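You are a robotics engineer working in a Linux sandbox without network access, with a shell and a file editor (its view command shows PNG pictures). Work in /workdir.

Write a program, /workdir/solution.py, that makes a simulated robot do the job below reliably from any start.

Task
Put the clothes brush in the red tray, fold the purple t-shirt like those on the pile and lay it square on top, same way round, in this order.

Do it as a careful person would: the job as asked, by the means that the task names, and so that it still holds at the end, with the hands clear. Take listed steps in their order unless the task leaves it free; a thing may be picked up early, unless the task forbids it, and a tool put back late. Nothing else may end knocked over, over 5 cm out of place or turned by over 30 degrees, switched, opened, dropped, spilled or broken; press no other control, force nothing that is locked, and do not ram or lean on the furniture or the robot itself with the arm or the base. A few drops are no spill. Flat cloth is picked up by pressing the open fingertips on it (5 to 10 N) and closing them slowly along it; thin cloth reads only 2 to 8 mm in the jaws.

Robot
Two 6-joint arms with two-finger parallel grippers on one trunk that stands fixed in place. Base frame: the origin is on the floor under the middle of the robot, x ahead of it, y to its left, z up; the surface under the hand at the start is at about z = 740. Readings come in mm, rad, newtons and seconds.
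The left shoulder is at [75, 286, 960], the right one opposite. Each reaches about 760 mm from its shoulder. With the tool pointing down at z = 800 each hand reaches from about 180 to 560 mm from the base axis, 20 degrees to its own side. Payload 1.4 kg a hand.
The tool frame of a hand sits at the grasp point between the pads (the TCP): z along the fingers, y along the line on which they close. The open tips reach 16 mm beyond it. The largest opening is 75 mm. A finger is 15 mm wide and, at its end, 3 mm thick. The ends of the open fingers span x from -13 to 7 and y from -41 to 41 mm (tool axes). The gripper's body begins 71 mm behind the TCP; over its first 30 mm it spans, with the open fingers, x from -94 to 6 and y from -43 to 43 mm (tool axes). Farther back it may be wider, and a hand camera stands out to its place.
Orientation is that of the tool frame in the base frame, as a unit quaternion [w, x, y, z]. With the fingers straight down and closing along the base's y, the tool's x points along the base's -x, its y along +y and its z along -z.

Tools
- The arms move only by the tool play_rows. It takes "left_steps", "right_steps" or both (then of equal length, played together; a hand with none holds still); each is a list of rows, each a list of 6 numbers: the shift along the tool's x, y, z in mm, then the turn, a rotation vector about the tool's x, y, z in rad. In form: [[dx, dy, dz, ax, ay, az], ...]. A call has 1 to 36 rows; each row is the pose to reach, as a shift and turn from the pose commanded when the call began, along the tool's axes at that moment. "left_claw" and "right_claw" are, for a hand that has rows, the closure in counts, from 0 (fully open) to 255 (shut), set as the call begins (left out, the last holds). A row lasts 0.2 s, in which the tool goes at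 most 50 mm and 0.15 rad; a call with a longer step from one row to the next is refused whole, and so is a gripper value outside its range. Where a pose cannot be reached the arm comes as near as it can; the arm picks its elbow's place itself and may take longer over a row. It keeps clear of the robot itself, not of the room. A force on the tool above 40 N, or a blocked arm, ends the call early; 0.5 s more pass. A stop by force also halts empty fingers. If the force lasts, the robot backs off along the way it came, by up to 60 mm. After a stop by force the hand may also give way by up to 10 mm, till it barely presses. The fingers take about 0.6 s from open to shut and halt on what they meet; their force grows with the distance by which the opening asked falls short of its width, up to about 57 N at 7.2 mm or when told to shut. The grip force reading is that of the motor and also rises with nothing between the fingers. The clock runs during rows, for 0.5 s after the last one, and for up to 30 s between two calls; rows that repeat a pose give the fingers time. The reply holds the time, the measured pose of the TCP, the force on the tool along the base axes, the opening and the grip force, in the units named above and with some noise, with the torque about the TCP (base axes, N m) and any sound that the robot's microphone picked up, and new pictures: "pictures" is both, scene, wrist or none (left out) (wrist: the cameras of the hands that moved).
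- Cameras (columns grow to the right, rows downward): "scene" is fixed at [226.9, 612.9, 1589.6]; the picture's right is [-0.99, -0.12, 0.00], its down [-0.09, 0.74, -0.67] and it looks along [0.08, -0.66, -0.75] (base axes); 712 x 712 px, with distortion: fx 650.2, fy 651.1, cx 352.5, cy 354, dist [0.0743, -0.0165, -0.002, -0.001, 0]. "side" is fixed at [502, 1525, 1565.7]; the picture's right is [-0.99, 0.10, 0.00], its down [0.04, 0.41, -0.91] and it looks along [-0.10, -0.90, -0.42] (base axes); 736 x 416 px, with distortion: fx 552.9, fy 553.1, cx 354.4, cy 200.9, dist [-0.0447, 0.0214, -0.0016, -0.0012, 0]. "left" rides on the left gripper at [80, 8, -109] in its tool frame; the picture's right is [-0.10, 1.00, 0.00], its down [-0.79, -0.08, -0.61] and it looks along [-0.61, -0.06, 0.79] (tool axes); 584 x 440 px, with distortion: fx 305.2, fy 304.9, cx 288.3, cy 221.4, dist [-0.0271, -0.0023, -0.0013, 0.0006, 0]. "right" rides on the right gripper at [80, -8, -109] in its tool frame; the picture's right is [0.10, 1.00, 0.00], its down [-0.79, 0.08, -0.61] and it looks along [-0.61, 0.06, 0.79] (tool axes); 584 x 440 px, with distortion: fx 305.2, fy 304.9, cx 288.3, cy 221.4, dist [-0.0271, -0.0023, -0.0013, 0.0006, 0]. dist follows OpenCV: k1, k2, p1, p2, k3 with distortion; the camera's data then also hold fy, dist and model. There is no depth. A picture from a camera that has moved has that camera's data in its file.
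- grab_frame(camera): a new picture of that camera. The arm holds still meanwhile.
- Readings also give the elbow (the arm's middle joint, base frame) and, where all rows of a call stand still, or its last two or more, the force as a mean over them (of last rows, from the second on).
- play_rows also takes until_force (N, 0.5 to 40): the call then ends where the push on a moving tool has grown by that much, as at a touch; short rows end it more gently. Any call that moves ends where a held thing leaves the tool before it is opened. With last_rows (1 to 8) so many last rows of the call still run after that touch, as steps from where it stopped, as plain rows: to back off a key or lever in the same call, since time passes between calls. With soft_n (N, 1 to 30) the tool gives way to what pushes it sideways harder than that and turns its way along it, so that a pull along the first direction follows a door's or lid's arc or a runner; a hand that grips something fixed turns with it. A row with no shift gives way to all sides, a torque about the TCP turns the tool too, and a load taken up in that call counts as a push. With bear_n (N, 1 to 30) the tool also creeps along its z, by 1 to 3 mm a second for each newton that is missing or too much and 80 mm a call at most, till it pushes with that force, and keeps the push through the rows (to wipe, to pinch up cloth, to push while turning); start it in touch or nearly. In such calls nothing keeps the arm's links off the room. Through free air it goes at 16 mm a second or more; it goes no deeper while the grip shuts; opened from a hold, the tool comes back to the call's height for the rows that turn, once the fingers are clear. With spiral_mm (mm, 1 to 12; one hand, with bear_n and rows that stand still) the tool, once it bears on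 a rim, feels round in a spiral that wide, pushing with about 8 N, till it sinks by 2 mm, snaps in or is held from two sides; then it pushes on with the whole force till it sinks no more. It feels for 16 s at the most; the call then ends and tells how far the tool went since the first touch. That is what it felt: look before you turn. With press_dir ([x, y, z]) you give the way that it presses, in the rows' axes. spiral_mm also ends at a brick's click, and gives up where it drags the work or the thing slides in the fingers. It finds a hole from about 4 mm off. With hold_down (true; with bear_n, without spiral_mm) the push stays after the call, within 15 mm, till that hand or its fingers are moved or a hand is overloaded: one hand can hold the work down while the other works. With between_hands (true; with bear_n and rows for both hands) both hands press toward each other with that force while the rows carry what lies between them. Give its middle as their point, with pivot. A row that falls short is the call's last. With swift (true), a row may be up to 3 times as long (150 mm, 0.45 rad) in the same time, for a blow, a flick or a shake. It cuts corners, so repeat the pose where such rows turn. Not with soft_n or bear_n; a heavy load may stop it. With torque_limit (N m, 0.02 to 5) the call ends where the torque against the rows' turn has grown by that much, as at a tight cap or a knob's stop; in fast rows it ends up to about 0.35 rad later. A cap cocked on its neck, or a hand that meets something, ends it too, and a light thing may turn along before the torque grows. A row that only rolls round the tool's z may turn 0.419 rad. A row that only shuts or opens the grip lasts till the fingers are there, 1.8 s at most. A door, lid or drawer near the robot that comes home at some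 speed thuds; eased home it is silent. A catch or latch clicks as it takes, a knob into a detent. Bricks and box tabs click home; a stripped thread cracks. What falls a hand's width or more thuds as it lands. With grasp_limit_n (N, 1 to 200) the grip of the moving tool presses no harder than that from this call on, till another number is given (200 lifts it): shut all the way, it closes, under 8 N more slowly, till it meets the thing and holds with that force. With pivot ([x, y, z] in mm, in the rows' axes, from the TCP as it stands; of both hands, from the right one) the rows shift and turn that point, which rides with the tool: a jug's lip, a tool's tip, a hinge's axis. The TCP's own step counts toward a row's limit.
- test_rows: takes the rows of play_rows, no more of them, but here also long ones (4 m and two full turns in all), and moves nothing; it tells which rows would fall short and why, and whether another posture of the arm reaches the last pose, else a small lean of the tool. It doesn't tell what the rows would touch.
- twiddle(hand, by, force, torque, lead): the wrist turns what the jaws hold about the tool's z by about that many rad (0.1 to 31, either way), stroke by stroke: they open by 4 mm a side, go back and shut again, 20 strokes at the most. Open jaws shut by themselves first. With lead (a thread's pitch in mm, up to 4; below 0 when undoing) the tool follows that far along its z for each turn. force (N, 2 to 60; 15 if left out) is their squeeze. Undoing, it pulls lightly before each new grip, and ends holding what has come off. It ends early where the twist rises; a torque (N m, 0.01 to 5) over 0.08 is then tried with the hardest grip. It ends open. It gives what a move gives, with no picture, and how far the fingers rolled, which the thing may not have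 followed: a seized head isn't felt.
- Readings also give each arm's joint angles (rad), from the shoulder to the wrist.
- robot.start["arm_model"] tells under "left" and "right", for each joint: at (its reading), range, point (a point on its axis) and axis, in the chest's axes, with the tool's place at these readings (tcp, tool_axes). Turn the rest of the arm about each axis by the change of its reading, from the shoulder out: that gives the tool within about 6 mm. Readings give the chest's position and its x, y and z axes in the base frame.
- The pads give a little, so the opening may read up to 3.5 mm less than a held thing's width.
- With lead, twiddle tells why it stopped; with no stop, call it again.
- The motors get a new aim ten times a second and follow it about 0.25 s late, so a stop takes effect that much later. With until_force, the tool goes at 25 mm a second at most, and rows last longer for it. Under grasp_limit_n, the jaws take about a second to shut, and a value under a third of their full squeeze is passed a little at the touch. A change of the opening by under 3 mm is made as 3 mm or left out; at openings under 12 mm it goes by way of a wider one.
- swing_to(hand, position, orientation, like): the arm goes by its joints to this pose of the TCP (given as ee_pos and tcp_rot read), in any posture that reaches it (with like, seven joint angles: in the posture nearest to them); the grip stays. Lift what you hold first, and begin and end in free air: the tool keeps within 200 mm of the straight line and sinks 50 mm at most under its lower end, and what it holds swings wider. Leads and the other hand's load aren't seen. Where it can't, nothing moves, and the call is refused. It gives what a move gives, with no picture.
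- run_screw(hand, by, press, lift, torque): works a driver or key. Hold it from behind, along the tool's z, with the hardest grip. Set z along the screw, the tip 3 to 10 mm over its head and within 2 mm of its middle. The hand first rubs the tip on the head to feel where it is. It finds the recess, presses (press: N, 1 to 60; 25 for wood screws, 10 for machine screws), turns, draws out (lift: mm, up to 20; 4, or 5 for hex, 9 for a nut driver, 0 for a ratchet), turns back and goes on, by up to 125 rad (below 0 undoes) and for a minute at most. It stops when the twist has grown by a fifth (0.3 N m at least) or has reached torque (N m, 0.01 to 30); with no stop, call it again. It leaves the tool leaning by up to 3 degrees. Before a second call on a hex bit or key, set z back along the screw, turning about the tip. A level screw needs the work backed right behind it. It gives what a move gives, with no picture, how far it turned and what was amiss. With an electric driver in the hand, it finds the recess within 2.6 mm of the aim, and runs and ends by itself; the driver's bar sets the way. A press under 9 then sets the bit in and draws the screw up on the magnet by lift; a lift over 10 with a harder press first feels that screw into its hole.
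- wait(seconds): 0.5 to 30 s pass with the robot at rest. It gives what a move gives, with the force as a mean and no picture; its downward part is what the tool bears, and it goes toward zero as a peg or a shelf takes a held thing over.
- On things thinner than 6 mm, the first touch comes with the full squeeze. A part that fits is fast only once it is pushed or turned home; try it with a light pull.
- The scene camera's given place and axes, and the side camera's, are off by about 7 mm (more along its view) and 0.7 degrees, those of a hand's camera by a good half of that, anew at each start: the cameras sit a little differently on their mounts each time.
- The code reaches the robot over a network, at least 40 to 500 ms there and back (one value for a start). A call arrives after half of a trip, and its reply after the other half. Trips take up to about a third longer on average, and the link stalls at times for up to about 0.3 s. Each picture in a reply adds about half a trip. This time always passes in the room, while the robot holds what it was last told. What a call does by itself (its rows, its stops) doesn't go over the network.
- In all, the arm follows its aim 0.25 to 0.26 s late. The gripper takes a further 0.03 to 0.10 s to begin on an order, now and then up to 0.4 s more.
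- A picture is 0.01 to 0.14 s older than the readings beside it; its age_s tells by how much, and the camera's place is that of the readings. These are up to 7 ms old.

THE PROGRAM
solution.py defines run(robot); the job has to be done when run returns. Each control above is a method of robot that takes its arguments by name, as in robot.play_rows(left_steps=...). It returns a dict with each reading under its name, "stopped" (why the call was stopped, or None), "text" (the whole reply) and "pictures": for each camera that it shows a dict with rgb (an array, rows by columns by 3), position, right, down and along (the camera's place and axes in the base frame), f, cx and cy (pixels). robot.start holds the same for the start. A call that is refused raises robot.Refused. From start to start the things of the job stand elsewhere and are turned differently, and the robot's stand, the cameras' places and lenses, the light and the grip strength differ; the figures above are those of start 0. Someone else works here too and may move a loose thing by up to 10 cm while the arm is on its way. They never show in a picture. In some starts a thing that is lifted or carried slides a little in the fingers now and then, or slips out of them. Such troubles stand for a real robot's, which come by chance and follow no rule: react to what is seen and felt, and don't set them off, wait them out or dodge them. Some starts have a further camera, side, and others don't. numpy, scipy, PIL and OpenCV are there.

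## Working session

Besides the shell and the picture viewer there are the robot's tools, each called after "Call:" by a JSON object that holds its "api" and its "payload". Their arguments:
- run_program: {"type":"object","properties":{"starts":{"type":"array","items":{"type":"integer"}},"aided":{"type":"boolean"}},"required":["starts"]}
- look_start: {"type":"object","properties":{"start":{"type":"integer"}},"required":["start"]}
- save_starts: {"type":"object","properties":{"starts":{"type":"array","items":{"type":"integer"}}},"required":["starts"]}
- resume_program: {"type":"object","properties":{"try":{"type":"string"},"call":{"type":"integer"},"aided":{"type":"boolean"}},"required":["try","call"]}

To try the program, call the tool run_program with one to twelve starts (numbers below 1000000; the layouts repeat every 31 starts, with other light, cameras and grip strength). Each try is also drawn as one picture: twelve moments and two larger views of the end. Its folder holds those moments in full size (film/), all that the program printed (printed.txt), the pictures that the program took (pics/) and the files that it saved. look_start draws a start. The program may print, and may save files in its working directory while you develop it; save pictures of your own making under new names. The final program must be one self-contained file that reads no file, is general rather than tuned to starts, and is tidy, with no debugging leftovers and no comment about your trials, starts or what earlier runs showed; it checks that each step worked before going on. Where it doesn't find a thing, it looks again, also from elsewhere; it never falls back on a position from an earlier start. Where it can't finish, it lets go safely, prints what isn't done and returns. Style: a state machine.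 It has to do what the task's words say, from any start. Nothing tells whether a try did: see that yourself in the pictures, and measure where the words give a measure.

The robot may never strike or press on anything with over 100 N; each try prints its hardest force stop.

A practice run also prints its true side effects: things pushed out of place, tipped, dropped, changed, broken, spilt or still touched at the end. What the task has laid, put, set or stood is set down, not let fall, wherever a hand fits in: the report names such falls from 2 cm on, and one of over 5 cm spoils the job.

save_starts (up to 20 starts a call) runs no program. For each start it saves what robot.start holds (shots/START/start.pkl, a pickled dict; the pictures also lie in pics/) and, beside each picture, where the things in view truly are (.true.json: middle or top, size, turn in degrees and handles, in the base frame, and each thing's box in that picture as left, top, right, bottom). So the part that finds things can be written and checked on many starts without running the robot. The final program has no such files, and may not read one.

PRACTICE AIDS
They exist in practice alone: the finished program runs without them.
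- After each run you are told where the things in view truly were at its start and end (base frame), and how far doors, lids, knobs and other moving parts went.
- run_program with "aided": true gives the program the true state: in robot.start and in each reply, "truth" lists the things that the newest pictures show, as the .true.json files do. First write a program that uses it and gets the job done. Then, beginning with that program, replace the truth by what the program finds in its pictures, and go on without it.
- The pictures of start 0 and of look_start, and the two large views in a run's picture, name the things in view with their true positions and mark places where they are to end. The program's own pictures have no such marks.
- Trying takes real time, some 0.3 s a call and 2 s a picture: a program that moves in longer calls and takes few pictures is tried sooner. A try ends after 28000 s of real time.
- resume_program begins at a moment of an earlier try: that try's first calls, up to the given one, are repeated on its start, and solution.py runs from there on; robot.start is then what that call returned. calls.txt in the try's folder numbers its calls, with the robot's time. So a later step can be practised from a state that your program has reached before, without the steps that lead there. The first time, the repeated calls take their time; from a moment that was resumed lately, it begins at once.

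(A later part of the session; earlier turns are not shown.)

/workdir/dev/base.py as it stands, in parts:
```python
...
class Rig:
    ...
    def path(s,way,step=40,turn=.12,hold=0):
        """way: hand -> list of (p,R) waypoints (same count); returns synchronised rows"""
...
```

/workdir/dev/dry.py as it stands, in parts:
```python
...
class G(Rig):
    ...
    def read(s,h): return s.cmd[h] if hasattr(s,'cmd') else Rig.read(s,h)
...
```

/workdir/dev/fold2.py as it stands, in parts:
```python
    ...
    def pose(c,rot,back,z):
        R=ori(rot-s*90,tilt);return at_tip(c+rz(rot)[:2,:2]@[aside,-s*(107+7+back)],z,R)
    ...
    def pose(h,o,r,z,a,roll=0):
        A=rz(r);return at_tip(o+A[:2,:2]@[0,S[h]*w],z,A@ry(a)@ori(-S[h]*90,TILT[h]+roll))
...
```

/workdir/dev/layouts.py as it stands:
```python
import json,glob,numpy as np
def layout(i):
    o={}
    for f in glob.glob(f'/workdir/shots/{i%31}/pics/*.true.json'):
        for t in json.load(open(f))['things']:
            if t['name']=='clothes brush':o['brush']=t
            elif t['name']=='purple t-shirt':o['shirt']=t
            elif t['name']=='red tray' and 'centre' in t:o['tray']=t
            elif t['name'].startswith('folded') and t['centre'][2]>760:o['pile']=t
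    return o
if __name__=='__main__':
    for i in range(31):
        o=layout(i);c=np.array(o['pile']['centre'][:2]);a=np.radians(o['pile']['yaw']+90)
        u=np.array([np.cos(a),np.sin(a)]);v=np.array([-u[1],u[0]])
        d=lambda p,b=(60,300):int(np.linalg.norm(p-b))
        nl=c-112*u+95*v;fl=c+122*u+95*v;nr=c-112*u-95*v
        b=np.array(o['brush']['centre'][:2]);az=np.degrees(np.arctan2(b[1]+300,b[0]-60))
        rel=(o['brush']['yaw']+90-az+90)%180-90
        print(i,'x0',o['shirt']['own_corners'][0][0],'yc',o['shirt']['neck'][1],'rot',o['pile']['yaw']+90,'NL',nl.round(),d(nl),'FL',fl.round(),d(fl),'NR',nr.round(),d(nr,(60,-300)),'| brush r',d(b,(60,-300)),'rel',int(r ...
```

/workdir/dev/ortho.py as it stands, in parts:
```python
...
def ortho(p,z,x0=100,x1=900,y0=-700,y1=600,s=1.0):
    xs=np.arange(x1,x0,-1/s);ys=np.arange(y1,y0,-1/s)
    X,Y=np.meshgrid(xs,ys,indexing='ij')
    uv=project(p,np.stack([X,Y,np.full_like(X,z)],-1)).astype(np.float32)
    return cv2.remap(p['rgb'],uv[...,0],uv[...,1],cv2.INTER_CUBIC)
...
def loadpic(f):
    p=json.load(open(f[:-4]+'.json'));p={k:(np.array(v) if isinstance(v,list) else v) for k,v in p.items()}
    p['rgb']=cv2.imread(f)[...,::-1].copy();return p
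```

```bash
cd /workdir/dev; cat > t_col.py <<'E'
from ortho import *
from layouts import layout
for i in range(31):
    p=loadpic(f'/workdir/shots/{i}/pics/000_scene.png');o=layout(i)
    L=np.log(cv2.GaussianBlur(p['rgb'].astype(np.float32),(0,0),.7)+6)
    F=np.dstack([L[...,0]-L[...,1],L[...,2]-L[...,1],L.mean(2)])
    q=dict(p);q['rgb']=F
    T=ortho(q,740,200,800,-650,550,.2).reshape(-1,3);T=T[T[:,2]>1]
    T=T[T[:,2]>np.median(T[:,2])];ref=np.median(T,0)
    def at(c,z,r):
        q['rgb']=F;A=ortho(q,z,c[0]-r,c[0]+r,c[1]-r,c[1]+r,1).reshape(-1,3)-ref
        s=np.hypot(A[:,0],A[:,1]);A=A[s>=np.percentile(s,60)];m=np.median(A,0)
        return '%4.0f %.2f %5.2f'%(np.degrees(np.arctan2(m[1],m[0])),np.hypot(m[0],m[1]),m[2])
    s=o['shirt']['neck']
    print(i,np.round(ref,2),'| shirt',at([s[0]-80,s[1]+90],742,30),'| pile',at(o['pile']['centre'],781,70),'| tray',at(o['tray']['centre'],750,20),'| brush',at(o['brush']['centre'],772,20))
E
python3 t_col.py; python3 - <<'E'
import sys;sys.path.insert(0,'/workdir/dev')
from ortho import *
from layouts import layout
ims=[]
for name,z,r,ids in (('pile',781,170,(4,8,19,22,3)),('brush',772,100,(4,8,19,22,3)),('tray',768,140,(4,8,19,22,3))):
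    row=[]
    for i in ids:
        p=loadpic(f'/workdir/shots/{i}/pics/000_scene.png');c=layout(i)[name]['centre']
        im=ortho(p,z,c[0]-r,c[0]+r,c[1]-r,c[1]+r,150/r)[:300,:300,::-1];row.append(np.clip(im*1.4,0,255).astype(np.uint8))
    ims.append(np.hstack(row))
cv2.imwrite('/workdir/view/a.png',np.vstack(ims))
E
```

```text
0 [ 0.03 -0.1   4.95] | shirt   42 0.55 -0.43 | pile  110 0.04 -1.34 | tray   -5 0.62 -0.44 | brush  -57 0.49 -0.20
1 [-0.02  0.    4.93] | shirt   44 0.55 -0.44 | pile   47 0.22 -0.54 | tray   -1 0.66 -0.48 | brush  -57 0.48 -0.13
2 [0.02 0.01 5.05] | shirt   43 0.51 -0.34 | pile   43 0.43 -0.40 | tray   -3 0.69 -0.50 | brush  -58 0.50 -0.18
3 [ 0.02 -0.07  4.99] | shirt   42 0.53 -0.40 | pile   43 0.49 -0.79 | tray   -4 0.74 -0.53 | brush  -57 0.43 -0.10
4 [ 0.06 -0.1   4.97] | shirt   43 0.57 -0.43 | pile   44 0.61 -0.70 | tray   -1 0.56 -0.36 | brush  -56 0.50 -0.25
5 [ 0.03 -0.07  4.87] | shirt   42 0.51 -0.35 | pile   43 0.41 -0.31 | tray   -4 0.69 -0.35 | brush  -57 0.54 -0.70
6 [ 0.02 -0.01  5.17] | shirt   43 0.58 -0.35 | pile   43 0.60 -0.46 | tray   -2 0.53 -0.30 | brush  -58 0.49 -0.23
7 [ 0.03 -0.06  5.04] | shirt   42 0.52 -0.35 | pile   92 0.05 -1.45 | tray   -4 0.63 -0.38 | brush  -58 0.49 -0.20
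8 [ 0.06 -0.09  5.06] | shirt   42 0.49 -0.33 | pile   43 0.65 -0.50 | tray   -8 0.95 -0.67 | brush  -56 0.46 -0.24
9 [ 0.01 -0.05  4.89] | shirt   43 0.57 -0.42 | pile   43 0.52 -0.44 | tray   -3 0.67 -0.39 | brush  -56 0.51 -0.76
10 [ 0.01 -0.01  5.04] | shirt   43 0.55 -0.40 | pile   43 0.49 -0.53 | tray   -4 0.69 -0.47 | brush  -57 0.49 -0.49
11 [ 0.02 -0.06  5.07] | shirt   43 0.52 -0.36 | pile   43 0.44 -0.39 | tray   -3 0.68 -0.45 | brush  -58 0.50 -0.12
12 [-0.03 -0.    5.1 ] | shirt   43 0.50 -0.28 | pile   43 0.41 -0.41 | tray   -3 0.68 -0.39 | brush  -54 0.34 -0.06
13 [ 0.01 -0.05  5.16] | shirt   42 0.53 -0.32 | pile   79 0.04 -1.05 | tray   -8 0.92 -0.65 | brush  -57 0.46 -0.18
14 [-0.02  0.    5.01] | shirt   43 0.57 -0.39 | pile   43 0.52 -0.42 | tray   -2 0.59 -0.34 | brush  -56 0.50 -0.58
15 [ 0.06 -0.08  5.16] | shirt   42 0.57 -0.35 | pile   42 0.54 -0.38 | tray   -3 0.44 -0.13 | brush  -57 0.52 -0.61
16 [ 0.03 -0.1   4.95] | shirt   42 0.57 -0.38 | pile   43 0.53 -0.43 | tray   -3 0.55 -0.23 | brush  -58 0.50 -0.20
17 [ 0.04 -0.05  5.  ] | shirt   42 0.58 -0.37 | pile   45 0.36 -0.60 | tray   -3 0.54 -0.24 | brush  -57 0.50 -0.23
18 [ 0.03 -0.06  4.88] | shirt   42 0.57 -0.42 | pile   44 0.58 -0.71 | tray   -3 0.61 -0.44 | brush  -55 0.47 -0.17
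19 [ 0.01 -0.02  5.02] | shirt   42 0.58 -0.38 | pile   42 0.62 -0.50 | tray   -2 0.52 -0.25 | brush  -57 0.47 -0.15
20 [ 0.05 -0.05  4.97] | shirt   42 0.55 -0.38 | pile   43 0.68 -0.52 | tray   -8 0.94 -0.64 | brush  -52 0.34 -0.06
21 [0.   0.01 5.08] | shirt   43 0.56 -0.40 | pile   43 0.50 -0.45 | tray   -2 0.68 -0.50 | brush  -58 0.49 -0.16
22 [ 0.03 -0.06  5.  ] | shirt   42 0.56 -0.40 | pile   43 0.68 -0.57 | tray   -8 0.94 -0.67 | brush  -54 0.38 -0.07
23 [ 0.03 -0.05  4.89] | shirt   42 0.58 -0.42 | pile   43 0.58 -0.43 | tray   -3 0.60 -0.33 | brush  -56 0.47 -0.18
24 [ 0.03 -0.13  4.93] | shirt   43 0.52 -0.39 | pile  102 0.13 -4.93 | tray   -8 0.92 -0.67 | brush  -56 0.51 -0.21
25 [-0.01 -0.03  4.96] | shirt   43 0.52 -0.35 | pile   43 0.64 -0.74 | tray   -7 0.96 -0.69 | brush  -55 0.50 -0.32
26 [ 0.   -0.05  4.95] | shirt   43 0.53 -0.37 | pile   43 0.66 -0.81 | tray   -8 0.95 -0.72 | brush  -57 0.50 -0.24
27 [-0.02 -0.02  5.31] | shirt   43 0.56 -0.32 | pile   43 0.50 -0.38 | tray   -1 0.43 -0.12 | brush  -59 0.51 -0.16
28 [ 0.01 -0.07  5.  ] | shirt   42 0.54 -0.35 | pile   43 0.49 -0.38 | tray   -3 0.54 -0.24 | brush  -59 0.52 -0.20
29 [-0.02  0.01  5.14] | shirt   44 0.52 -0.36 | pile   42 0.45 -0.63 | tray   -3 0.70 -0.45 | brush  -57 0.46 -0.13
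30 [ 0.   -0.07  4.94] | shirt   41 0.51 -0.38 | pile   43 0.47 -0.40 | tray   -3 0.73 -0.56 | brush  -56 0.51 -0.68
```

View /workdir/view/a.png

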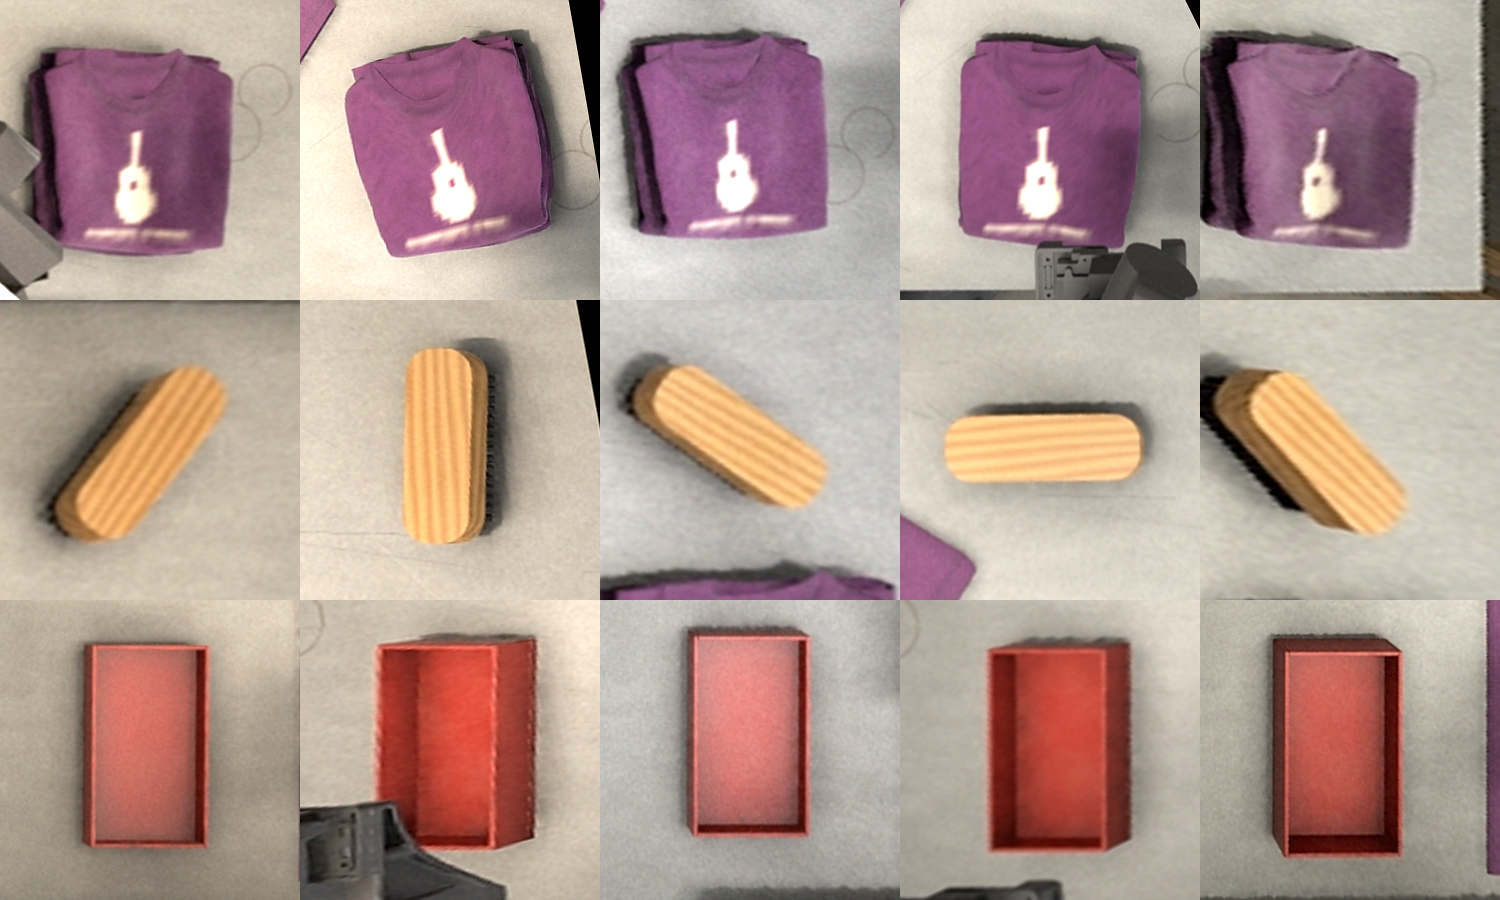

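```bash
cd /workdir; cat shots/*/pics/000_scene.json shots/*/pics/000_side.json shots/*/pics/000_left.json | grep -o '"model": "[a-z]*"' | sort | uniq -c; python3 - <<'E'
import sys;sys.path.insert(0,'/workdir/dev')
from ortho import *
import pickle
s=pickle.load(open('/workdir/shots/8/start.pkl','rb'));print(s.keys());print({k:(v.shape if hasattr(v,'shape') else v) for k,v in s['pictures']['scene'].items()})
p=loadpic('/workdir/shots/19/pics/000_scene.png')
p=loadpic('/workdir/runs/016_start0/pics/001_scene.png')
im=ortho(p,742,150,730,-350,280,1.6)[...,::-1].copy();im=np.clip(im*1.4,0,255).astype(np.uint8)
half=np.array([(0,182),(295,183),(281,225),(385,276),(460,152),(477,107),(503,59),(484,0)])
poly=np.r_[half,(half*[1,-1])[::-1]]+[184,-40]
cv2.polylines(im,[np.c_[(280-poly[:,1])*1.6,(730-poly[:,0])*1.6].astype(np.int32)],True,(0,255,0),1)
cv2.imwrite('/workdir/view/a.png',im)
E
cat runs/016_start0/log.txt | head -60
```

```text
     93 "model": "radial"
dict_keys(['stopped', 'text', 't', 'left_ee_pos', 'left_tcp_rot', 'left_contact_force', 'left_moment', 'left_gripper_width', 'left_grasp_force', 'left_joint angles', 'left_elbow', 'right_ee_pos', 'right_tcp_rot', 'right_contact_force', 'right_moment', 'right_gripper_width', 'right_grasp_force', 'right_joint angles', 'right_elbow', 'chest position', 'chest axes', 'pictures', 'arm_model'])
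{'position': (3,), 'right': (3,), 'down': (3,), 'along': (3,), 'f': 940.3, 'cx': 352.5, 'cy': 354.0, 'fy': 941.5, 'dist': (5,), 'model': 'radial', 'age_s': 0.036, 'rgb': (712, 712, 3)}
[1] park t=3.5 real=6.9 stop=None
    left pos [109.6 570.7 927.7] err [-0.4  0.7 -2.3] rot [-0.1  0.4 -0.2] F [ 0.6 -0.4 -0.2] w 74.9 0.0
    right pos [ 111.4 -569.5  930.3] err [1.4 0.5 0.3] rot [0.2 0.2 0.4] F [-0.7 -0.7 -0.2] w 74.9 0.0
{'own_corners': [[184.0, 142.0, 742.0], [184.0, -222.0, 743.0], [571.0, -315.0, 743.0], [571.0, 234.0, 743.0]], 'neck': [668.0, -40.0, 742.0], 'top_z': 747.0, 'lies_open': 1.0}
off [-8.  4.]
variant {'L': 253, 'inset': 50, 'claw': 0, 'depth': 22, 'dH': 15, 'drag': 20, 'spread': 0, 'roll': 0, 'step': 22, 'vh': 108, 'vs': 92}
[2] hover t=8.8 real=7.1 stop=None
    left pos [632.7  57.1 772.8] err [-1.8  1.1  2. ] rot [-0.   0.2  0.3] F [ 3.4 -0.4  1. ] w 46.1 0.0
    right pos [214.8  69.7 774. ] err [2.9 2.3 3.3] rot [-0.1 -0.5  0.1] F [0.6 0.2 0.9] w 46.1 0.0
[3] press t=10.2 real=14.3 stop=None
    left pos [640.4  54.3 757.1] err [ 5.9 -1.7 16.3] rot [-0.8 -1.4  0.1] F [-1.9  0.1  4.3] w 46.1 0.0
    right pos [214.5  70.5 762.9] err [ 2.6  3.1 22.2] rot [ 0.2 -0.3 -0.1] F [ 0.2 -0.4  9.7] w 46.1 1.0
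    > right hand out of reach, approached as far as the arm can: row 3 (row 3: the arm would meet the robot's body; short by 4.0 mm and 0.0 rad)
   moments {'left': array([-0.1 , -0.01, -0.04]), 'right': array([ 0.14, -0.11,  0.07])}
[4] pinch t=13.1 real=67.0 stop=None
    left pos [642.9  51.  757.2] err [ 2.5 -3.3  0.1] rot [-0.2 -0.3 -0.2] F [-2.6  1.3  2.7] w 3.4 35.7
    right pos [214.3  72.  762.7] err [-0.2  1.5 -0.2] rot [ 0.7  0.7 -0.1] F [ 1.  -2.3  6.8] w 3.4 35.8
[5] up t=16.3 real=78.2 stop=None
    left pos [ 627.7 -117.   921.9] err [ -3.9   1.9 -31.2] rot [1.8 3.3 0. ] F [-1.5  0.6 -0.1] w 3.4 34.7
    right pos [ 212.6 -123.4  937.6] err [  0.7  -5.4 -20.6] rot [-0.9  0.1 -0.2] F [-0.7 -1.  -1. ] w 3.4 35.2
[6] down t=20.1 real=84.2 stop=None
    left pos [633.4 119.1 759.4] err [-1.6 -5.6 -7.7] rot [-0.6  0.1 -0.9] F [ 3.  -1.2  1.5] w 3.4 35.1
    right pos [210.3 135.  765.8] err [-1.6 -1.8 -1. ] rot [0.7 0.9 0. ] F [-2.2 -7.1  7.1] w 3.4 36.3
[7] open t=21.7 real=30.4 stop=None
    left pos [634.7 124.3 758.7] err [-0.3 -0.4 -8.4] rot [ 0.1 -0.2 -0.2] F [ 2.1 -1.   1.2] w 45.1 0.4
    right pos [211.7 136.6 769. ] err [-0.2 -0.2  2.2] rot [ 1.1  1.1 -0.1] F [0.7 0.  1.2] w 45.6 0.1
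[8] away t=24.1 real=22.6 stop=None
    left pos [481.1 330.8 888.2] err [  1.1   0.8 -11.8] rot [1.  1.3 0.2] F [-2.3 -0.5 -0.7] w 45.1 0.1
    right pos [ 290.1 -119.5  861.1] err [  0.1   0.5 -18.9] rot [ 0.1  0.5 -0.1] F [ 3.3  2.6 -0.3] w 45.6 0.1
[9] park t=27.5 real=6.7 stop=None
    left pos [112.3 572.4 933.2] err [2.3 2.4 3.2] rot [ 1.   1.1 -0.3] F [1.  2.3 0.3] w 45.1 0.1
    right pos [ 110.5 -573.4  914.2] err [  0.5  -3.4 -15.8] rot [-0.1  0.8  0.2] F [ 0.8 -2.   0.6] w 45.6 0.0
{'own_corners': [[176.0, 93.0, 742.0], [180.0, -132.0, 752.0], [565.0, -237.0, 742.0], [555.0, -18.0, 741.0]], 'neck': [662.0, 36.0, 742.0], 'top_z': 766.0, 'lies_open': 0.78}
[10] hover t=32.8 real=10.0 stop=None
    right pos [631.2 -61.1 757.8] err [  2.3  -1.3 -13.1] rot [ 0.5 -0.7  0.2] F [0.3 0.  1.6] w 45.6 0.1
    left pos [206.9 -56.1 766.2] err [-3.   1.3 -4.5] rot [ 0.6  0.8 -0.3] F [-0.2  1.1  2.5] w 45.1 0.0
[11] press t=34.1 real=16.3 stop=None
    right pos [641.8 -56.6 753.4] err [12.9  3.2 12.5] rot [ 1.8 -3.2  0.2] F [-9.9 -2.9  7.1] w 45.6 0.0
    left pos [206.2 -57.  757.3] err [-3.7  0.4 16.6] rot [ 0.5  1.2 -0.1] F [0.4 2.8 5.9] w 45.1 0.3
    > left hand out of reach, approached as far as the arm can: row 3 (row 3: the arm would meet the robot's body; short by 10.0 mm and 0.0 rad)
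   moments {'right': array([-0.1 , -0.13,  0.09]), 'left': array([-0.07, -0.09, -0.04])}
[12] pinch t=36.8 real=39.1 stop=None
    right pos [642.1 -50.8 753.3] err [ 0.3  5.8 -0.1] rot [ 0.6 -0.3  0.6] F [-0.8  0.3  6. ] w 2.9 35.3
    left pos [207.6 -61.3 757.2] err [ 1.4 -4.3 -0.1] rot [-1.2  0.2  0.2] F [0.9 0.8 5.7] w 2.9 36.1
[13] up t=40.0 real=58.1 stop=None
    right pos [623.6 111.9 910.5] err [ -2.1  -3.1 -43.1] rot [-2.5  4.7 -0.5] F [0.8 0.1 0.1] w 2.9 35.7
    left pos [208.2 130.3 943. ] err [ -1.7   2.3 -15.2] rot [1.1 0.  0.5] F [ 2.1 -1.7  1.2] w 2.9 35.8
[14] down t=43.2 real=65.3 stop=None
    right pos [625.3 -70.4 757.4] err [-3.9  9.  -9.7] rot [0.1 0.4 0.8] F [3.3 3.2 1.6] w 2.9 35.3
    left pos [208.8 -75.6 760.2] err [-1.1  1.2 -6.6] rot [-0.5  0.3  0.1] F [-0.8  3.2  2.2] w 2.9 35.7
[15] open t=45.1 real=36.9 stop=None
    left pos [210.4 -81.6 761.1] err [ 0.5 -4.8 -5.7] rot [-1.5 -0.  -0. ] F [ 0.3 -1.4  4.3] w 45.4 0.1
    right pos [628.5 -76.5 756.9] err [ -0.7   2.9 -10.2] rot [-0.1  0.2  0. ] F [-0.4  0.1  2.5] w 45.6 0.0
[16] away t=47.7 real=29.6 stop=None
    right pos [ 476.3 -329.5  885.5] err [ -3.7   0.5 -14.5] rot [-2.1  3.1  0. ] F [ 1.4  0.9 -1.8] w 45.6 0.1
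    left pos [289.7 118.6 865.5] err [ -0.3  -1.4 -14.5] rot [-0.1  0.3  0.3] F [ 3.5 -2.   0.1] w 45.6 0.0
push plan 8.543928736310416 (260, np.float64(9.800593864079872), 9) (array([ 402.81690147, -219.26110791]), np.float64(0.8005938640798718))
[17]  t=51.8 real=6.1 stop=None
    left pos [110.4 569.8 917.8] err [  0.4  -0.2 -12.2] rot [0.3 0.5 0.2] F [-0.2 -0.1  1.1] w 45.6 0.1
    right pos [ 107.1 -566.9  947.6] err [-2.9  3.1 17.6] rot [-2.   3.6 -0.2] F [ 0.8 -0.6  0.5] w 45.6 0.0
```

View /workdir/view/a.png

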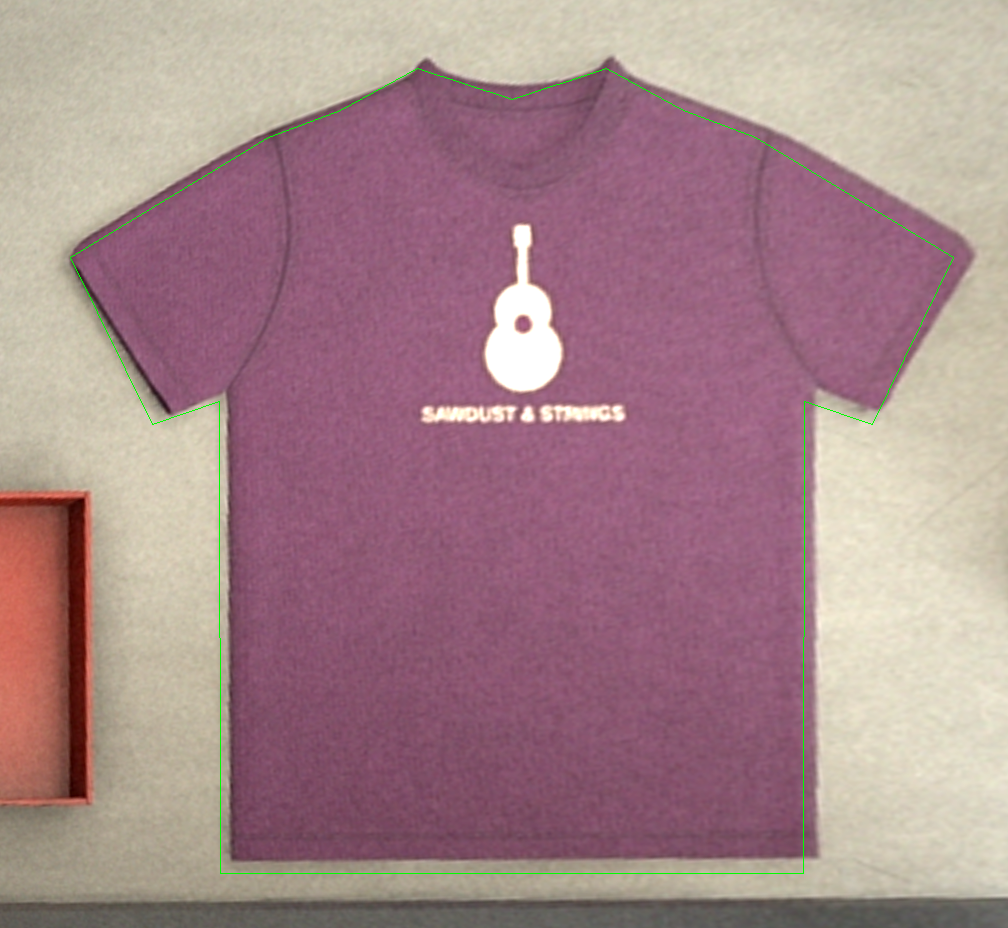

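```bash
mkdir -p /workdir/src; cd /workdir/src; cat > 1_geometry.py <<'E'
"""Put the brush in the tray, fold the t-shirt and lay it square on the pile.

Lengths are in mm and angles in degrees, in the robot's base frame.
A pose is (position, rotation matrix) of a TCP; a spot is (x, y, heading) on the table.
"""
import itertools

import cv2
import numpy as np
from scipy.optimize import least_squares
from scipy.spatial.transform import Rotation

HANDS = ("left", "right")
SIDE = {"left": 1, "right": -1}
ARM_BASE = {"left": np.array([60.0, 300.0]), "right": np.array([60.0, -300.0])}
DOWN = np.diag([-1.0, 1.0, -1.0])
UP = np.array([0.0, 0.0, 1.0])
TIP = np.array([0.0, 0.0, 16.0])
HAND_CAMERA = np.array([80.0, 0.0, -109.0])

TABLE = 740.0
CLOTH = TABLE + 2
BRUSH_TOP = TABLE + 34
TRAY_FLOOR = TABLE + 4
PILE_TOP = TABLE + 41
PILE_LENGTH, PILE_WIDTH = 244.0, 215.0


class Trouble(Exception):
    """A step did not go as it should."""


# ---------------------------------------------------------------- geometry

def turn(axis, angle):
    c, s = np.cos(np.radians(angle)), np.sin(np.radians(angle))
    return np.array({"x": [[1, 0, 0], [0, c, -s], [0, s, c]],
                     "y": [[c, 0, s], [0, 1, 0], [-s, 0, c]],
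                     "z": [[c, -s, 0], [s, c, 0], [0, 0, 1]]}[axis])


def facing(heading, lean=0.0, roll=0.0):
    """Fingers down and closing across the heading, leaning ahead and rolled to the left."""
    return turn("z", heading) @ turn("x", roll) @ turn("y", -lean) @ DOWN


def bearing(vector):
    return float(np.degrees(np.arctan2(vector[1], vector[0])))


def azimuth(hand, point):
    return bearing(np.asarray(point)[:2] - ARM_BASE[hand])


def nearest_axis(heading, wanted):
    """Of a line's two headings, the one nearer to the wanted heading."""
    return wanted + (heading - wanted + 90) % 180 - 90


def at(spot, ahead=0.0, left=0.0):
    return spot[:2] + turn("z", spot[2])[:2, :2] @ [ahead, left]


def local(spot, points):
    return (np.asarray(points)[..., :2] - spot[:2]) @ turn("z", spot[2])[:2, :2]


def apart(a, b):
    return float(np.hypot(a[0] - b[0], a[1] - b[1]))


def tip_of(pose):
    return pose[0] + pose[1] @ TIP


def tips_at(point, height, rotation):
    """The pose with the finger ends over a point and their lowest edge at a height."""
    return np.r_[point[:2], height + 7 * abs(rotation[2, 0])] - rotation @ TIP, rotation


def moved(pose, shift):
    return pose[0] + shift, pose[1]


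def leeway(hand, pose):
    """How far a pose lies inside the arm's range: degrees to a joint limit or spare reach / 3."""
    position, rotation = pose
    fingers = rotation[:, 2]
    wrist = position - 44.1 * rotation[:, 0] - 166.4 * fingers
    outward, across, _ = turn("z", azimuth(hand, wrist)).T
    link = fingers - across * (fingers @ across)
    link /= np.linalg.norm(link)
    ahead = apart(wrist, ARM_BASE[hand]) - 20 - 73.9 * (link @ outward)
    above = wrist[2] - 960 - 73.9 * link[2]
    upper, fore, span = 264.0, 252.2, np.hypot(ahead, above)
    elbow = np.arccos(np.clip((upper ** 2 + fore ** 2 - span ** 2) / (2 * upper * fore), -1, 1))
    rise = np.arctan2(above, ahead) + np.arccos(
        np.clip((upper ** 2 + span ** 2 - fore ** 2) / (2 * upper * span), -1, 1))
    shoulder, bend = np.pi / 2 - rise, elbow - 0.2402
    pitch = rise + bend - np.pi - np.arctan2(link[2], link @ outward)
    sway = np.arcsin(np.clip(fingers @ across, -1, 1))
    hinge = np.cross(link, across)
    twist = np.arctan2(np.cross(hinge, rotation[:, 0]) @ fingers, -hinge @ rotation[:, 0])
    limits = (2.059 - shoulder, shoulder + 1.536, bend - 0.035, 3.054 - bend,
              1.536 - abs(pitch), 1.536 - abs(sway), 2.059 - abs(twist))
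    return min((upper + fore - span) / 3, np.degrees(min(limits)))
E
cat > 2_sight.py <<'E'


# ---------------------------------------------------------------- sight

PURPLE, RED, WOOD = 43.0, -4.0, -57.0
WORK_AREA = np.array([[150.0, -780.0], [900.0, 640.0]])


def prism(length, width, corner, heights):
    """Vertices of an upright block with rounded corners."""
    ring = [np.array([np.sign(c) * (length / 2 - corner), np.sign(s) * (width / 2 - corner)])
            + corner * np.array([c, s])
            for c, s in ((np.cos(a), np.sin(a)) for a in np.radians(np.arange(11.25, 360, 22.5)))]
    return np.array([[*point, z] for z in heights for point in ring])


BRUSH = prism(130, 44, 18, (BRUSH_TOP - 16, BRUSH_TOP))
TRAY = prism(190, 110, 0, (TABLE, TABLE + 28))
PILE = prism(PILE_LENGTH - 8, PILE_WIDTH - 14, 15, (TABLE + 8, PILE_TOP - 4))
NECK = 484.0
HALF_SHIRT = [(0, 182), (293, 183), (279, 219), (378, 280), (388, 273), (460, 146),
              (490, 74), (502, 59), (488, 38), (NECK, 0)]
SHIRT = np.array([(u, v, CLOTH) for u, v in HALF_SHIRT]
                 + [(u, -v, CLOTH) for u, v in HALF_SHIRT[-2::-1]])


def gaps_to(polygon, points):
    """Distance of each point from the edge of a polygon."""
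    edges = np.roll(polygon, -1, axis=0) - polygon
    offsets = points[:, None] - polygon
    share = np.clip((offsets * edges).sum(2) / ((edges ** 2).sum(1) + 1e-9), 0, 1)
    return np.linalg.norm(offsets - share[..., None] * edges, axis=2).min(1)


class View:
    """A picture with its camera, corrected by a shift (mm) and a rotation vector (rad)."""

    def __init__(self, picture, correction):
        self.picture = picture
        self.eye = np.asarray(picture["position"]) + correction[:3]
        self.axes = Rotation.from_rotvec(correction[3:]).apply(
            np.array([picture["right"], picture["down"], picture["along"]]))
        self.lens = np.array([[picture["f"], 0, picture["cx"]],
                              [0, picture.get("fy", picture["f"]), picture["cy"]], [0, 0, 1.0]])
        self.distortion = np.asarray(picture.get("dist", np.zeros(5)), float)
        self.tint = None

    def pixels(self, points):
        seen = (np.reshape(points, (-1, 3)) - self.eye) @ self.axes.T
        flat = cv2.projectPoints(seen, np.zeros(3), np.zeros(3), self.lens, self.distortion)[0]
        return flat.reshape(*np.shape(points)[:-1], 2)

    def onto(self, pixels, height):
        """Where the rays through these pixels meet a level plane."""
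        flat = cv2.undistortPoints(np.reshape(pixels, (-1, 1, 2)).astype(float),
                                   self.lens, self.distortion)[:, 0]
        rays = np.c_[flat, np.ones(len(flat))] @ self.axes
        return self.eye[:2] + rays[:, :2] * (height - self.eye[2]) / np.minimum(rays[:, 2:], -1e-3)

    def sample(self, layer, points):
        where = self.pixels(points).astype(np.float32)
        return cv2.remap(layer, where[..., 0], where[..., 1], cv2.INTER_LINEAR)

    def strength(self, hue):
        """How strongly each pixel has this hue, taking the table's colour as grey."""
        if self.tint is None:
            light = np.log(cv2.GaussianBlur(self.picture["rgb"].astype(np.float32), (0, 0), 0.7) + 6)
            light[..., ::2] -= light[..., 1:2]
            grid = np.stack(np.meshgrid(np.arange(200, 800, 15.0), np.arange(-650, 550, 15.0), TABLE), -1)
            table = self.sample(light, grid[:, :, 0]).reshape(-1, 3)
            table = table[table[:, 1] > 1]
            grey = np.median(table[table[:, 1] > np.median(table[:, 1])], axis=0)
            self.tint = (light - grey)[..., ::2]
        axes = turn("z", hue)[:2, :2].astype(np.float32)
        along, aside = np.moveaxis(self.tint @ axes, -1, 0)
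        return along * (abs(aside) < 0.4 * along)

    def outlines(self, hue, height):
        """The outlines of this hue in the work area, as points 4 mm apart at a height."""
        mask = (self.strength(hue) > 0.22).astype(np.uint8)
        mask = cv2.morphologyEx(mask, cv2.MORPH_OPEN, np.ones((3, 3), np.uint8))
        mask = cv2.resize(mask, None, fx=2, fy=2, interpolation=cv2.INTER_NEAREST)
        found = []
        for contour in cv2.findContours(mask, cv2.RETR_EXTERNAL, cv2.CHAIN_APPROX_NONE)[0]:
            if len(contour) < 100:
                continue
            points = self.onto(contour[:, 0] / 2 - 0.25, height)
            points = cv2.blur(np.r_[points[-4:], points, points[:4]], (1, 9))[4:-4]
            middle = points.mean(0)
            if np.all(middle > WORK_AREA[0]) and np.all(middle < WORK_AREA[1]):
                run = np.cumsum(np.linalg.norm(points - np.roll(points, 1, axis=0), axis=1))
                found.append(points[np.searchsorted(run, np.arange(0, min(run[-1], 8000), 4.0))])
        return found

    def silhouette(self, shape, spot, height):
        """The outline that a shape at a spot shows, cast onto a level plane."""
        points = shape @ turn("z", spot[2]).T + [spot[0], spot[1], 0]
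        scale = (self.eye[2] - height) / (self.eye[2] - points[:, 2:])
        cast = self.eye[:2] + (points[:, :2] - self.eye[:2]) * scale
        if shape is SHIRT:
            return cast
        return cast[cv2.convexHull(cast.astype(np.float32), returnPoints=False)[:, 0]]

    def match(self, shape, outline, height, guess):
        """Fit a shape to an outline; gives the spot and the share of its edge that is seen."""
        def gaps(spot):
            return gaps_to(self.silhouette(shape, spot, height), outline)

        spot = np.asarray(guess, float)
        for slack in (15.0, 3.0):
            spot = least_squares(lambda step: gaps(spot + step), np.zeros(3), loss="cauchy",
                                 f_scale=slack, xtol=1e-2, ftol=1e-3, max_nfev=25).x + spot
        edge = cv2.arcLength(self.silhouette(shape, spot, height).astype(np.float32), True)
        return spot, 4.0 * np.count_nonzero(gaps(spot) < (12 if shape is PILE else 6)) / edge

    def find(self, shape, hue, need, hint=None):
        """The spot of a thing of known shape and hue, or None if too little of its edge shows."""
        height = shape[:, 2].mean()
        full = cv2.contourArea(self.silhouette(shape, np.array([400, 0, 0]), height).astype(np.float32))
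        best, best_share = None, need
        for outline in self.outlines(hue, height):
            moments = cv2.moments(outline.astype(np.float32))
            guesses = [] if hint is None else [hint]
            if 0.4 * full < moments["m00"] < 1.6 * full:
                middle = np.array([moments["m10"], moments["m01"]]) / moments["m00"]
                if hue == PURPLE:
                    guesses.append([*(middle - shape[:, :2].mean(0) * 0.8), 0])
                else:
                    guesses.append([*middle, bearing((moments["mu20"] - moments["mu02"],
                                                      2 * moments["mu11"])) / 2])
            for guess in guesses:
                spot, share = self.match(shape, outline, height, guess)
                if share > best_share:
                    best, best_share = spot, share
        self.share = best_share
        return best
E
cat > ../dev/t_find.py <<'E'
import sys,time;sys.path.insert(0,'/workdir/dev')
exec(open('/workdir/src/1_geometry.py').read()+open('/workdir/src/2_sight.py').read())
from ortho import loadpic
from layouts import layout
def truths(i):
    o=layout(i);s=o['shirt']['neck']
    return dict(shirt=np.array([s[0]-484,s[1],0]),**{k:np.array([*o[k]['centre'][:2],o[k]['yaw']+90]) for k in ('pile','tray','brush')})
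M=dict(shirt=(SHIRT,PURPLE),pile=(PILE,PURPLE),tray=(TRAY,RED),brush=(BRUSH,WOOD))
def truefit(pic,T,names=('shirt','tray','brush')):
    v=View(pic,np.zeros(6));px={}
    for k in names:
        sh,hue=M[k];h=sh[:,2].mean();sp=v.find(sh,hue,.3)
        if sp is None or apart(sp,T[k])>45:continue
        o=np.concatenate(v.outlines(hue,h));o=o[gaps_to(v.silhouette(sh,sp,h),o)<7]
        px[k]=v.pixels(np.c_[o,np.full(len(o),h)])
    sc=np.r_[7,7,7,[np.radians(.5)]*3]
    def f(c):
        w=View(pic,c*sc)
        return np.concatenate([c*4]+[gaps_to(w.silhouette(M[k][0],T[k],M[k][0][:,2].mean()),w.onto(p,M[k][0][:,2].mean())) for k,p in px.items()])
    return least_squares(f,np.zeros(6),loss='soft_l1',f_scale=3).x*sc
if __name__=='__main__':
  for i in range(31):
    pic=loadpic(f'/workdir/shots/{i}/pics/000_scene.png');T=truths(i);c=truefit(pic,T)
    t=time.process_time();v=View(pic,c);out=[]
    for k,(sh,hue) in M.items():
        s=v.find(sh,hue,.3)
        out.append(f'{k} '+('      none      ' if s is None else '%4.0f %4.0f %4.0f  %.2f'%(*(s-T[k])[:2],nearest_axis(s[2]-T[k][2],0),v.share)))
    print('%2d'%i,' | '.join(out),'%.2fs'%(time.process_time()-t),np.round(c[:3]),np.round(np.degrees(c[3:]),1))
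E
python3 ../dev/t_find.py
```

```text
 0 shirt    0    0   -0  0.91 | pile       none       | tray   -0    0   -0  1.00 | brush   -0    2    3  1.03 0.17s [-11.   4.   2.] [ 0.2 -0.3 -0.3]
 1 shirt   -0    0   -0  0.93 | pile       none       | tray   -0    0   -0  0.99 | brush    0    2    2  1.02 0.19s [-2. 10.  5.] [-0.5 -0.3 -0.3]
 2 shirt   -0    0    0  0.99 | pile   34   -2    1  0.53 | tray    0   -0    0  1.00 | brush    0    1    3  1.03 0.21s [ 4. 18.  1.] [ 0.  -0.3 -0.5]
 3 shirt   -0    0   -0  0.98 | pile   12   -2   -1  0.62 | tray    0   -0    0  0.99 | brush    2    2    2  1.02 0.19s [ -4.   4. -10.] [-1.  -0.3  0.3]
 4 shirt    0    0   -0  0.94 | pile   -3    1   -1  0.92 | tray    0    0   -0  0.99 | brush   -0    1   -1  1.02 0.15s [-4.  4.  7.] [-0.   0.1  0.3]
 5 shirt    0   -0    0  0.86 | pile       none       | tray   -0   -0    0  1.00 | brush    1    0   -3  1.00 0.20s [ 6. -1. -3.] [ 0.1  0.9 -0.2]
 6 shirt    0    0   -0  0.83 | pile    2   -2   -1  0.93 | tray   -0    0   -0  0.99 | brush    0    1    1  1.00 0.12s [9. 3. 3.] [0.1 0.3 0.1]
 7 shirt   -0    0   -0  0.95 | pile       none       | tray    0    0    0  1.00 | brush    0   -0   -2  1.03 0.11s [-0. 11. -1.] [ 0.2 -0.3 -0.6]
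 8 shirt   -0   -0    0  1.00 | pile   -3    1    1  0.87 | tray    0    0   -0  0.88 | brush    1   -0    0  1.01 0.12s [-6. -3.  2.] [-0.2 -0.2  0.1]
 9 shirt   -0    1   -0  0.79 | pile   14    5   -1  0.76 | tray    0    0   -0  0.99 | brush    1    1   -2  1.03 0.11s [ 3.  7. 14.] [0.7 0.5 0.1]
10 shirt   -0    0   -0  0.91 | pile   25   -4   -1  0.64 | tray    0    0    0  0.99 | brush    0    0   -4  0.95 0.12s [-1. -5. -8.] [0.  0.1 0.1]
11 shirt    0    0   -0  0.93 | pile       none       | tray   -0    0   -0  1.00 | brush   -0    2   -3  1.02 0.11s [2. 3. 2.] [-0.1  0.   0.1]
12 shirt   -0   -0   -0  0.95 | pile       none       | tray   -0   -0    0  0.99 | brush    1    2    4  0.92 0.11s [-1.  5.  3.] [-0.8 -0.4 -0.5]
13 shirt    0   -0    0  0.74 | pile       none       | tray  -39   42  -90  0.59 | brush    1   -1   -0  1.01 0.10s [1. 6. 4.] [-0.  -0.3 -0.2]
14 shirt    0    0   -0  0.89 | pile    8   -1   -1  0.65 | tray   -0    0   -0  0.99 | brush    0    1    3  1.02 0.16s [ 2. 16.  3.] [ 0.2  0.6 -0.5]
15 shirt   -0   -0   -0  0.90 | pile    4   -2   -2  0.63 | tray    0    0   -0  0.99 | brush   -1   -0   -1  1.03 0.18s [ 2. -2.  0.] [0.5 0.  0.6]
16 shirt   -0    0   -0  0.85 | pile   -6    1   -3  0.57 | tray   -0    0   -0  0.99 | brush    0    1   -1  1.02 0.17s [1. 9. 8.] [ 0.1 -0.2 -0.6]
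17 shirt    0    0   -0  0.86 | pile       none       | tray   -0    0   -0  0.99 | brush    0    1   -1  1.01 0.10s [ 8. -1.  7.] [ 0.2 -0.1 -0.4]
18 shirt    0    1   -0  0.88 | pile    4    1   -1  0.88 | tray   -0    0   -0  0.99 | brush    1    0   -2  1.02 0.12s [ 1.  2. 11.] [-0.2 -0.1 -0.2]
19 shirt    0    0   -0  0.85 | pile    4    0   -1  0.91 | tray   -0   -0   -0  0.99 | brush    1    2    1  1.01 0.16s [-0. 10. 13.] [-0.2  0.4 -0. ]
20 shirt   -0   -0    0  1.00 | pile    5   -0    2  0.72 | tray    0    1   -0  0.99 | brush    1   -1    0  0.99 0.17s [-2.  2. -6.] [-0.2  0.1 -0.4]
21 shirt   -0    0   -0  0.95 | pile   18   -2   -1  0.71 | tray    0    0    0  0.98 | brush    1    1    2  1.00 0.16s [ 2.  1. -8.] [-0.2  0.1  0.2]
22 shirt   -0   -0   -0  0.99 | pile    4   -1    1  0.89 | tray    0    1   -0  0.98 | brush    1   -1   -0  1.00 0.16s [-2. -3.  2.] [-0.2  0.1 -0.3]
23 shirt    0    0   -0  0.85 | pile    8   -0   -2  0.72 | tray   -0    0   -0  0.99 | brush    1    1    1  1.00 0.14s [-3.  9.  2.] [ 0.4  0.5 -0.3]
24 shirt   -0   -0    0  1.00 | pile       none       | tray    0   -0   -0  0.66 | brush    0   -0   -1  1.02 0.10s [ 4.  3. -8.] [-0.2 -0.4  0.1]
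25 shirt   -1   -3    0  0.58 | pile  -21  -36   -2  0.56 | tray    0    1    0  0.78 | brush    0   -2   -1  1.01 0.15s [-17.  -2.   8.] [-0.6 -0.2 -0.5]
26 shirt   -0   -3    0  0.59 | pile   -8  -18   -5  0.58 | tray   -0    1    0  0.81 | brush    0   -1   -0  1.02 0.12s [-7. 11. -0.] [-0.5  0.5 -0.7]
27 shirt   -0   -1    0  0.86 | pile  102  -31  -12  0.42 | tray    0    0   -0  0.99 | brush    0   -0   -1  1.03 0.12s [ -3.  -5. -12.] [0.1 0.2 0.5]
28 shirt   -0    0   -0  0.97 | pile  125    0    3  0.45 | tray    0   -0   -0  0.99 | brush    0    1   -2  1.03 0.12s [-2. -3. -8.] [-0.5  0.7  0.6]
29 shirt   -0    0   -0  0.97 | pile   24    0   -1  0.50 | tray    1   -0    0  0.99 | brush    1    2    1  1.03 0.12s [-2.  9.  9.] [ 0.1  0.  -0.1]
30 shirt   -0    0   -0  0.96 | pile   12   -2   -2  0.64 | tray    0    0   -0  0.99 | brush    0    1    3  1.03 0.14s [ 3.  5. -3.] [0.2 0.7 0.3]
```

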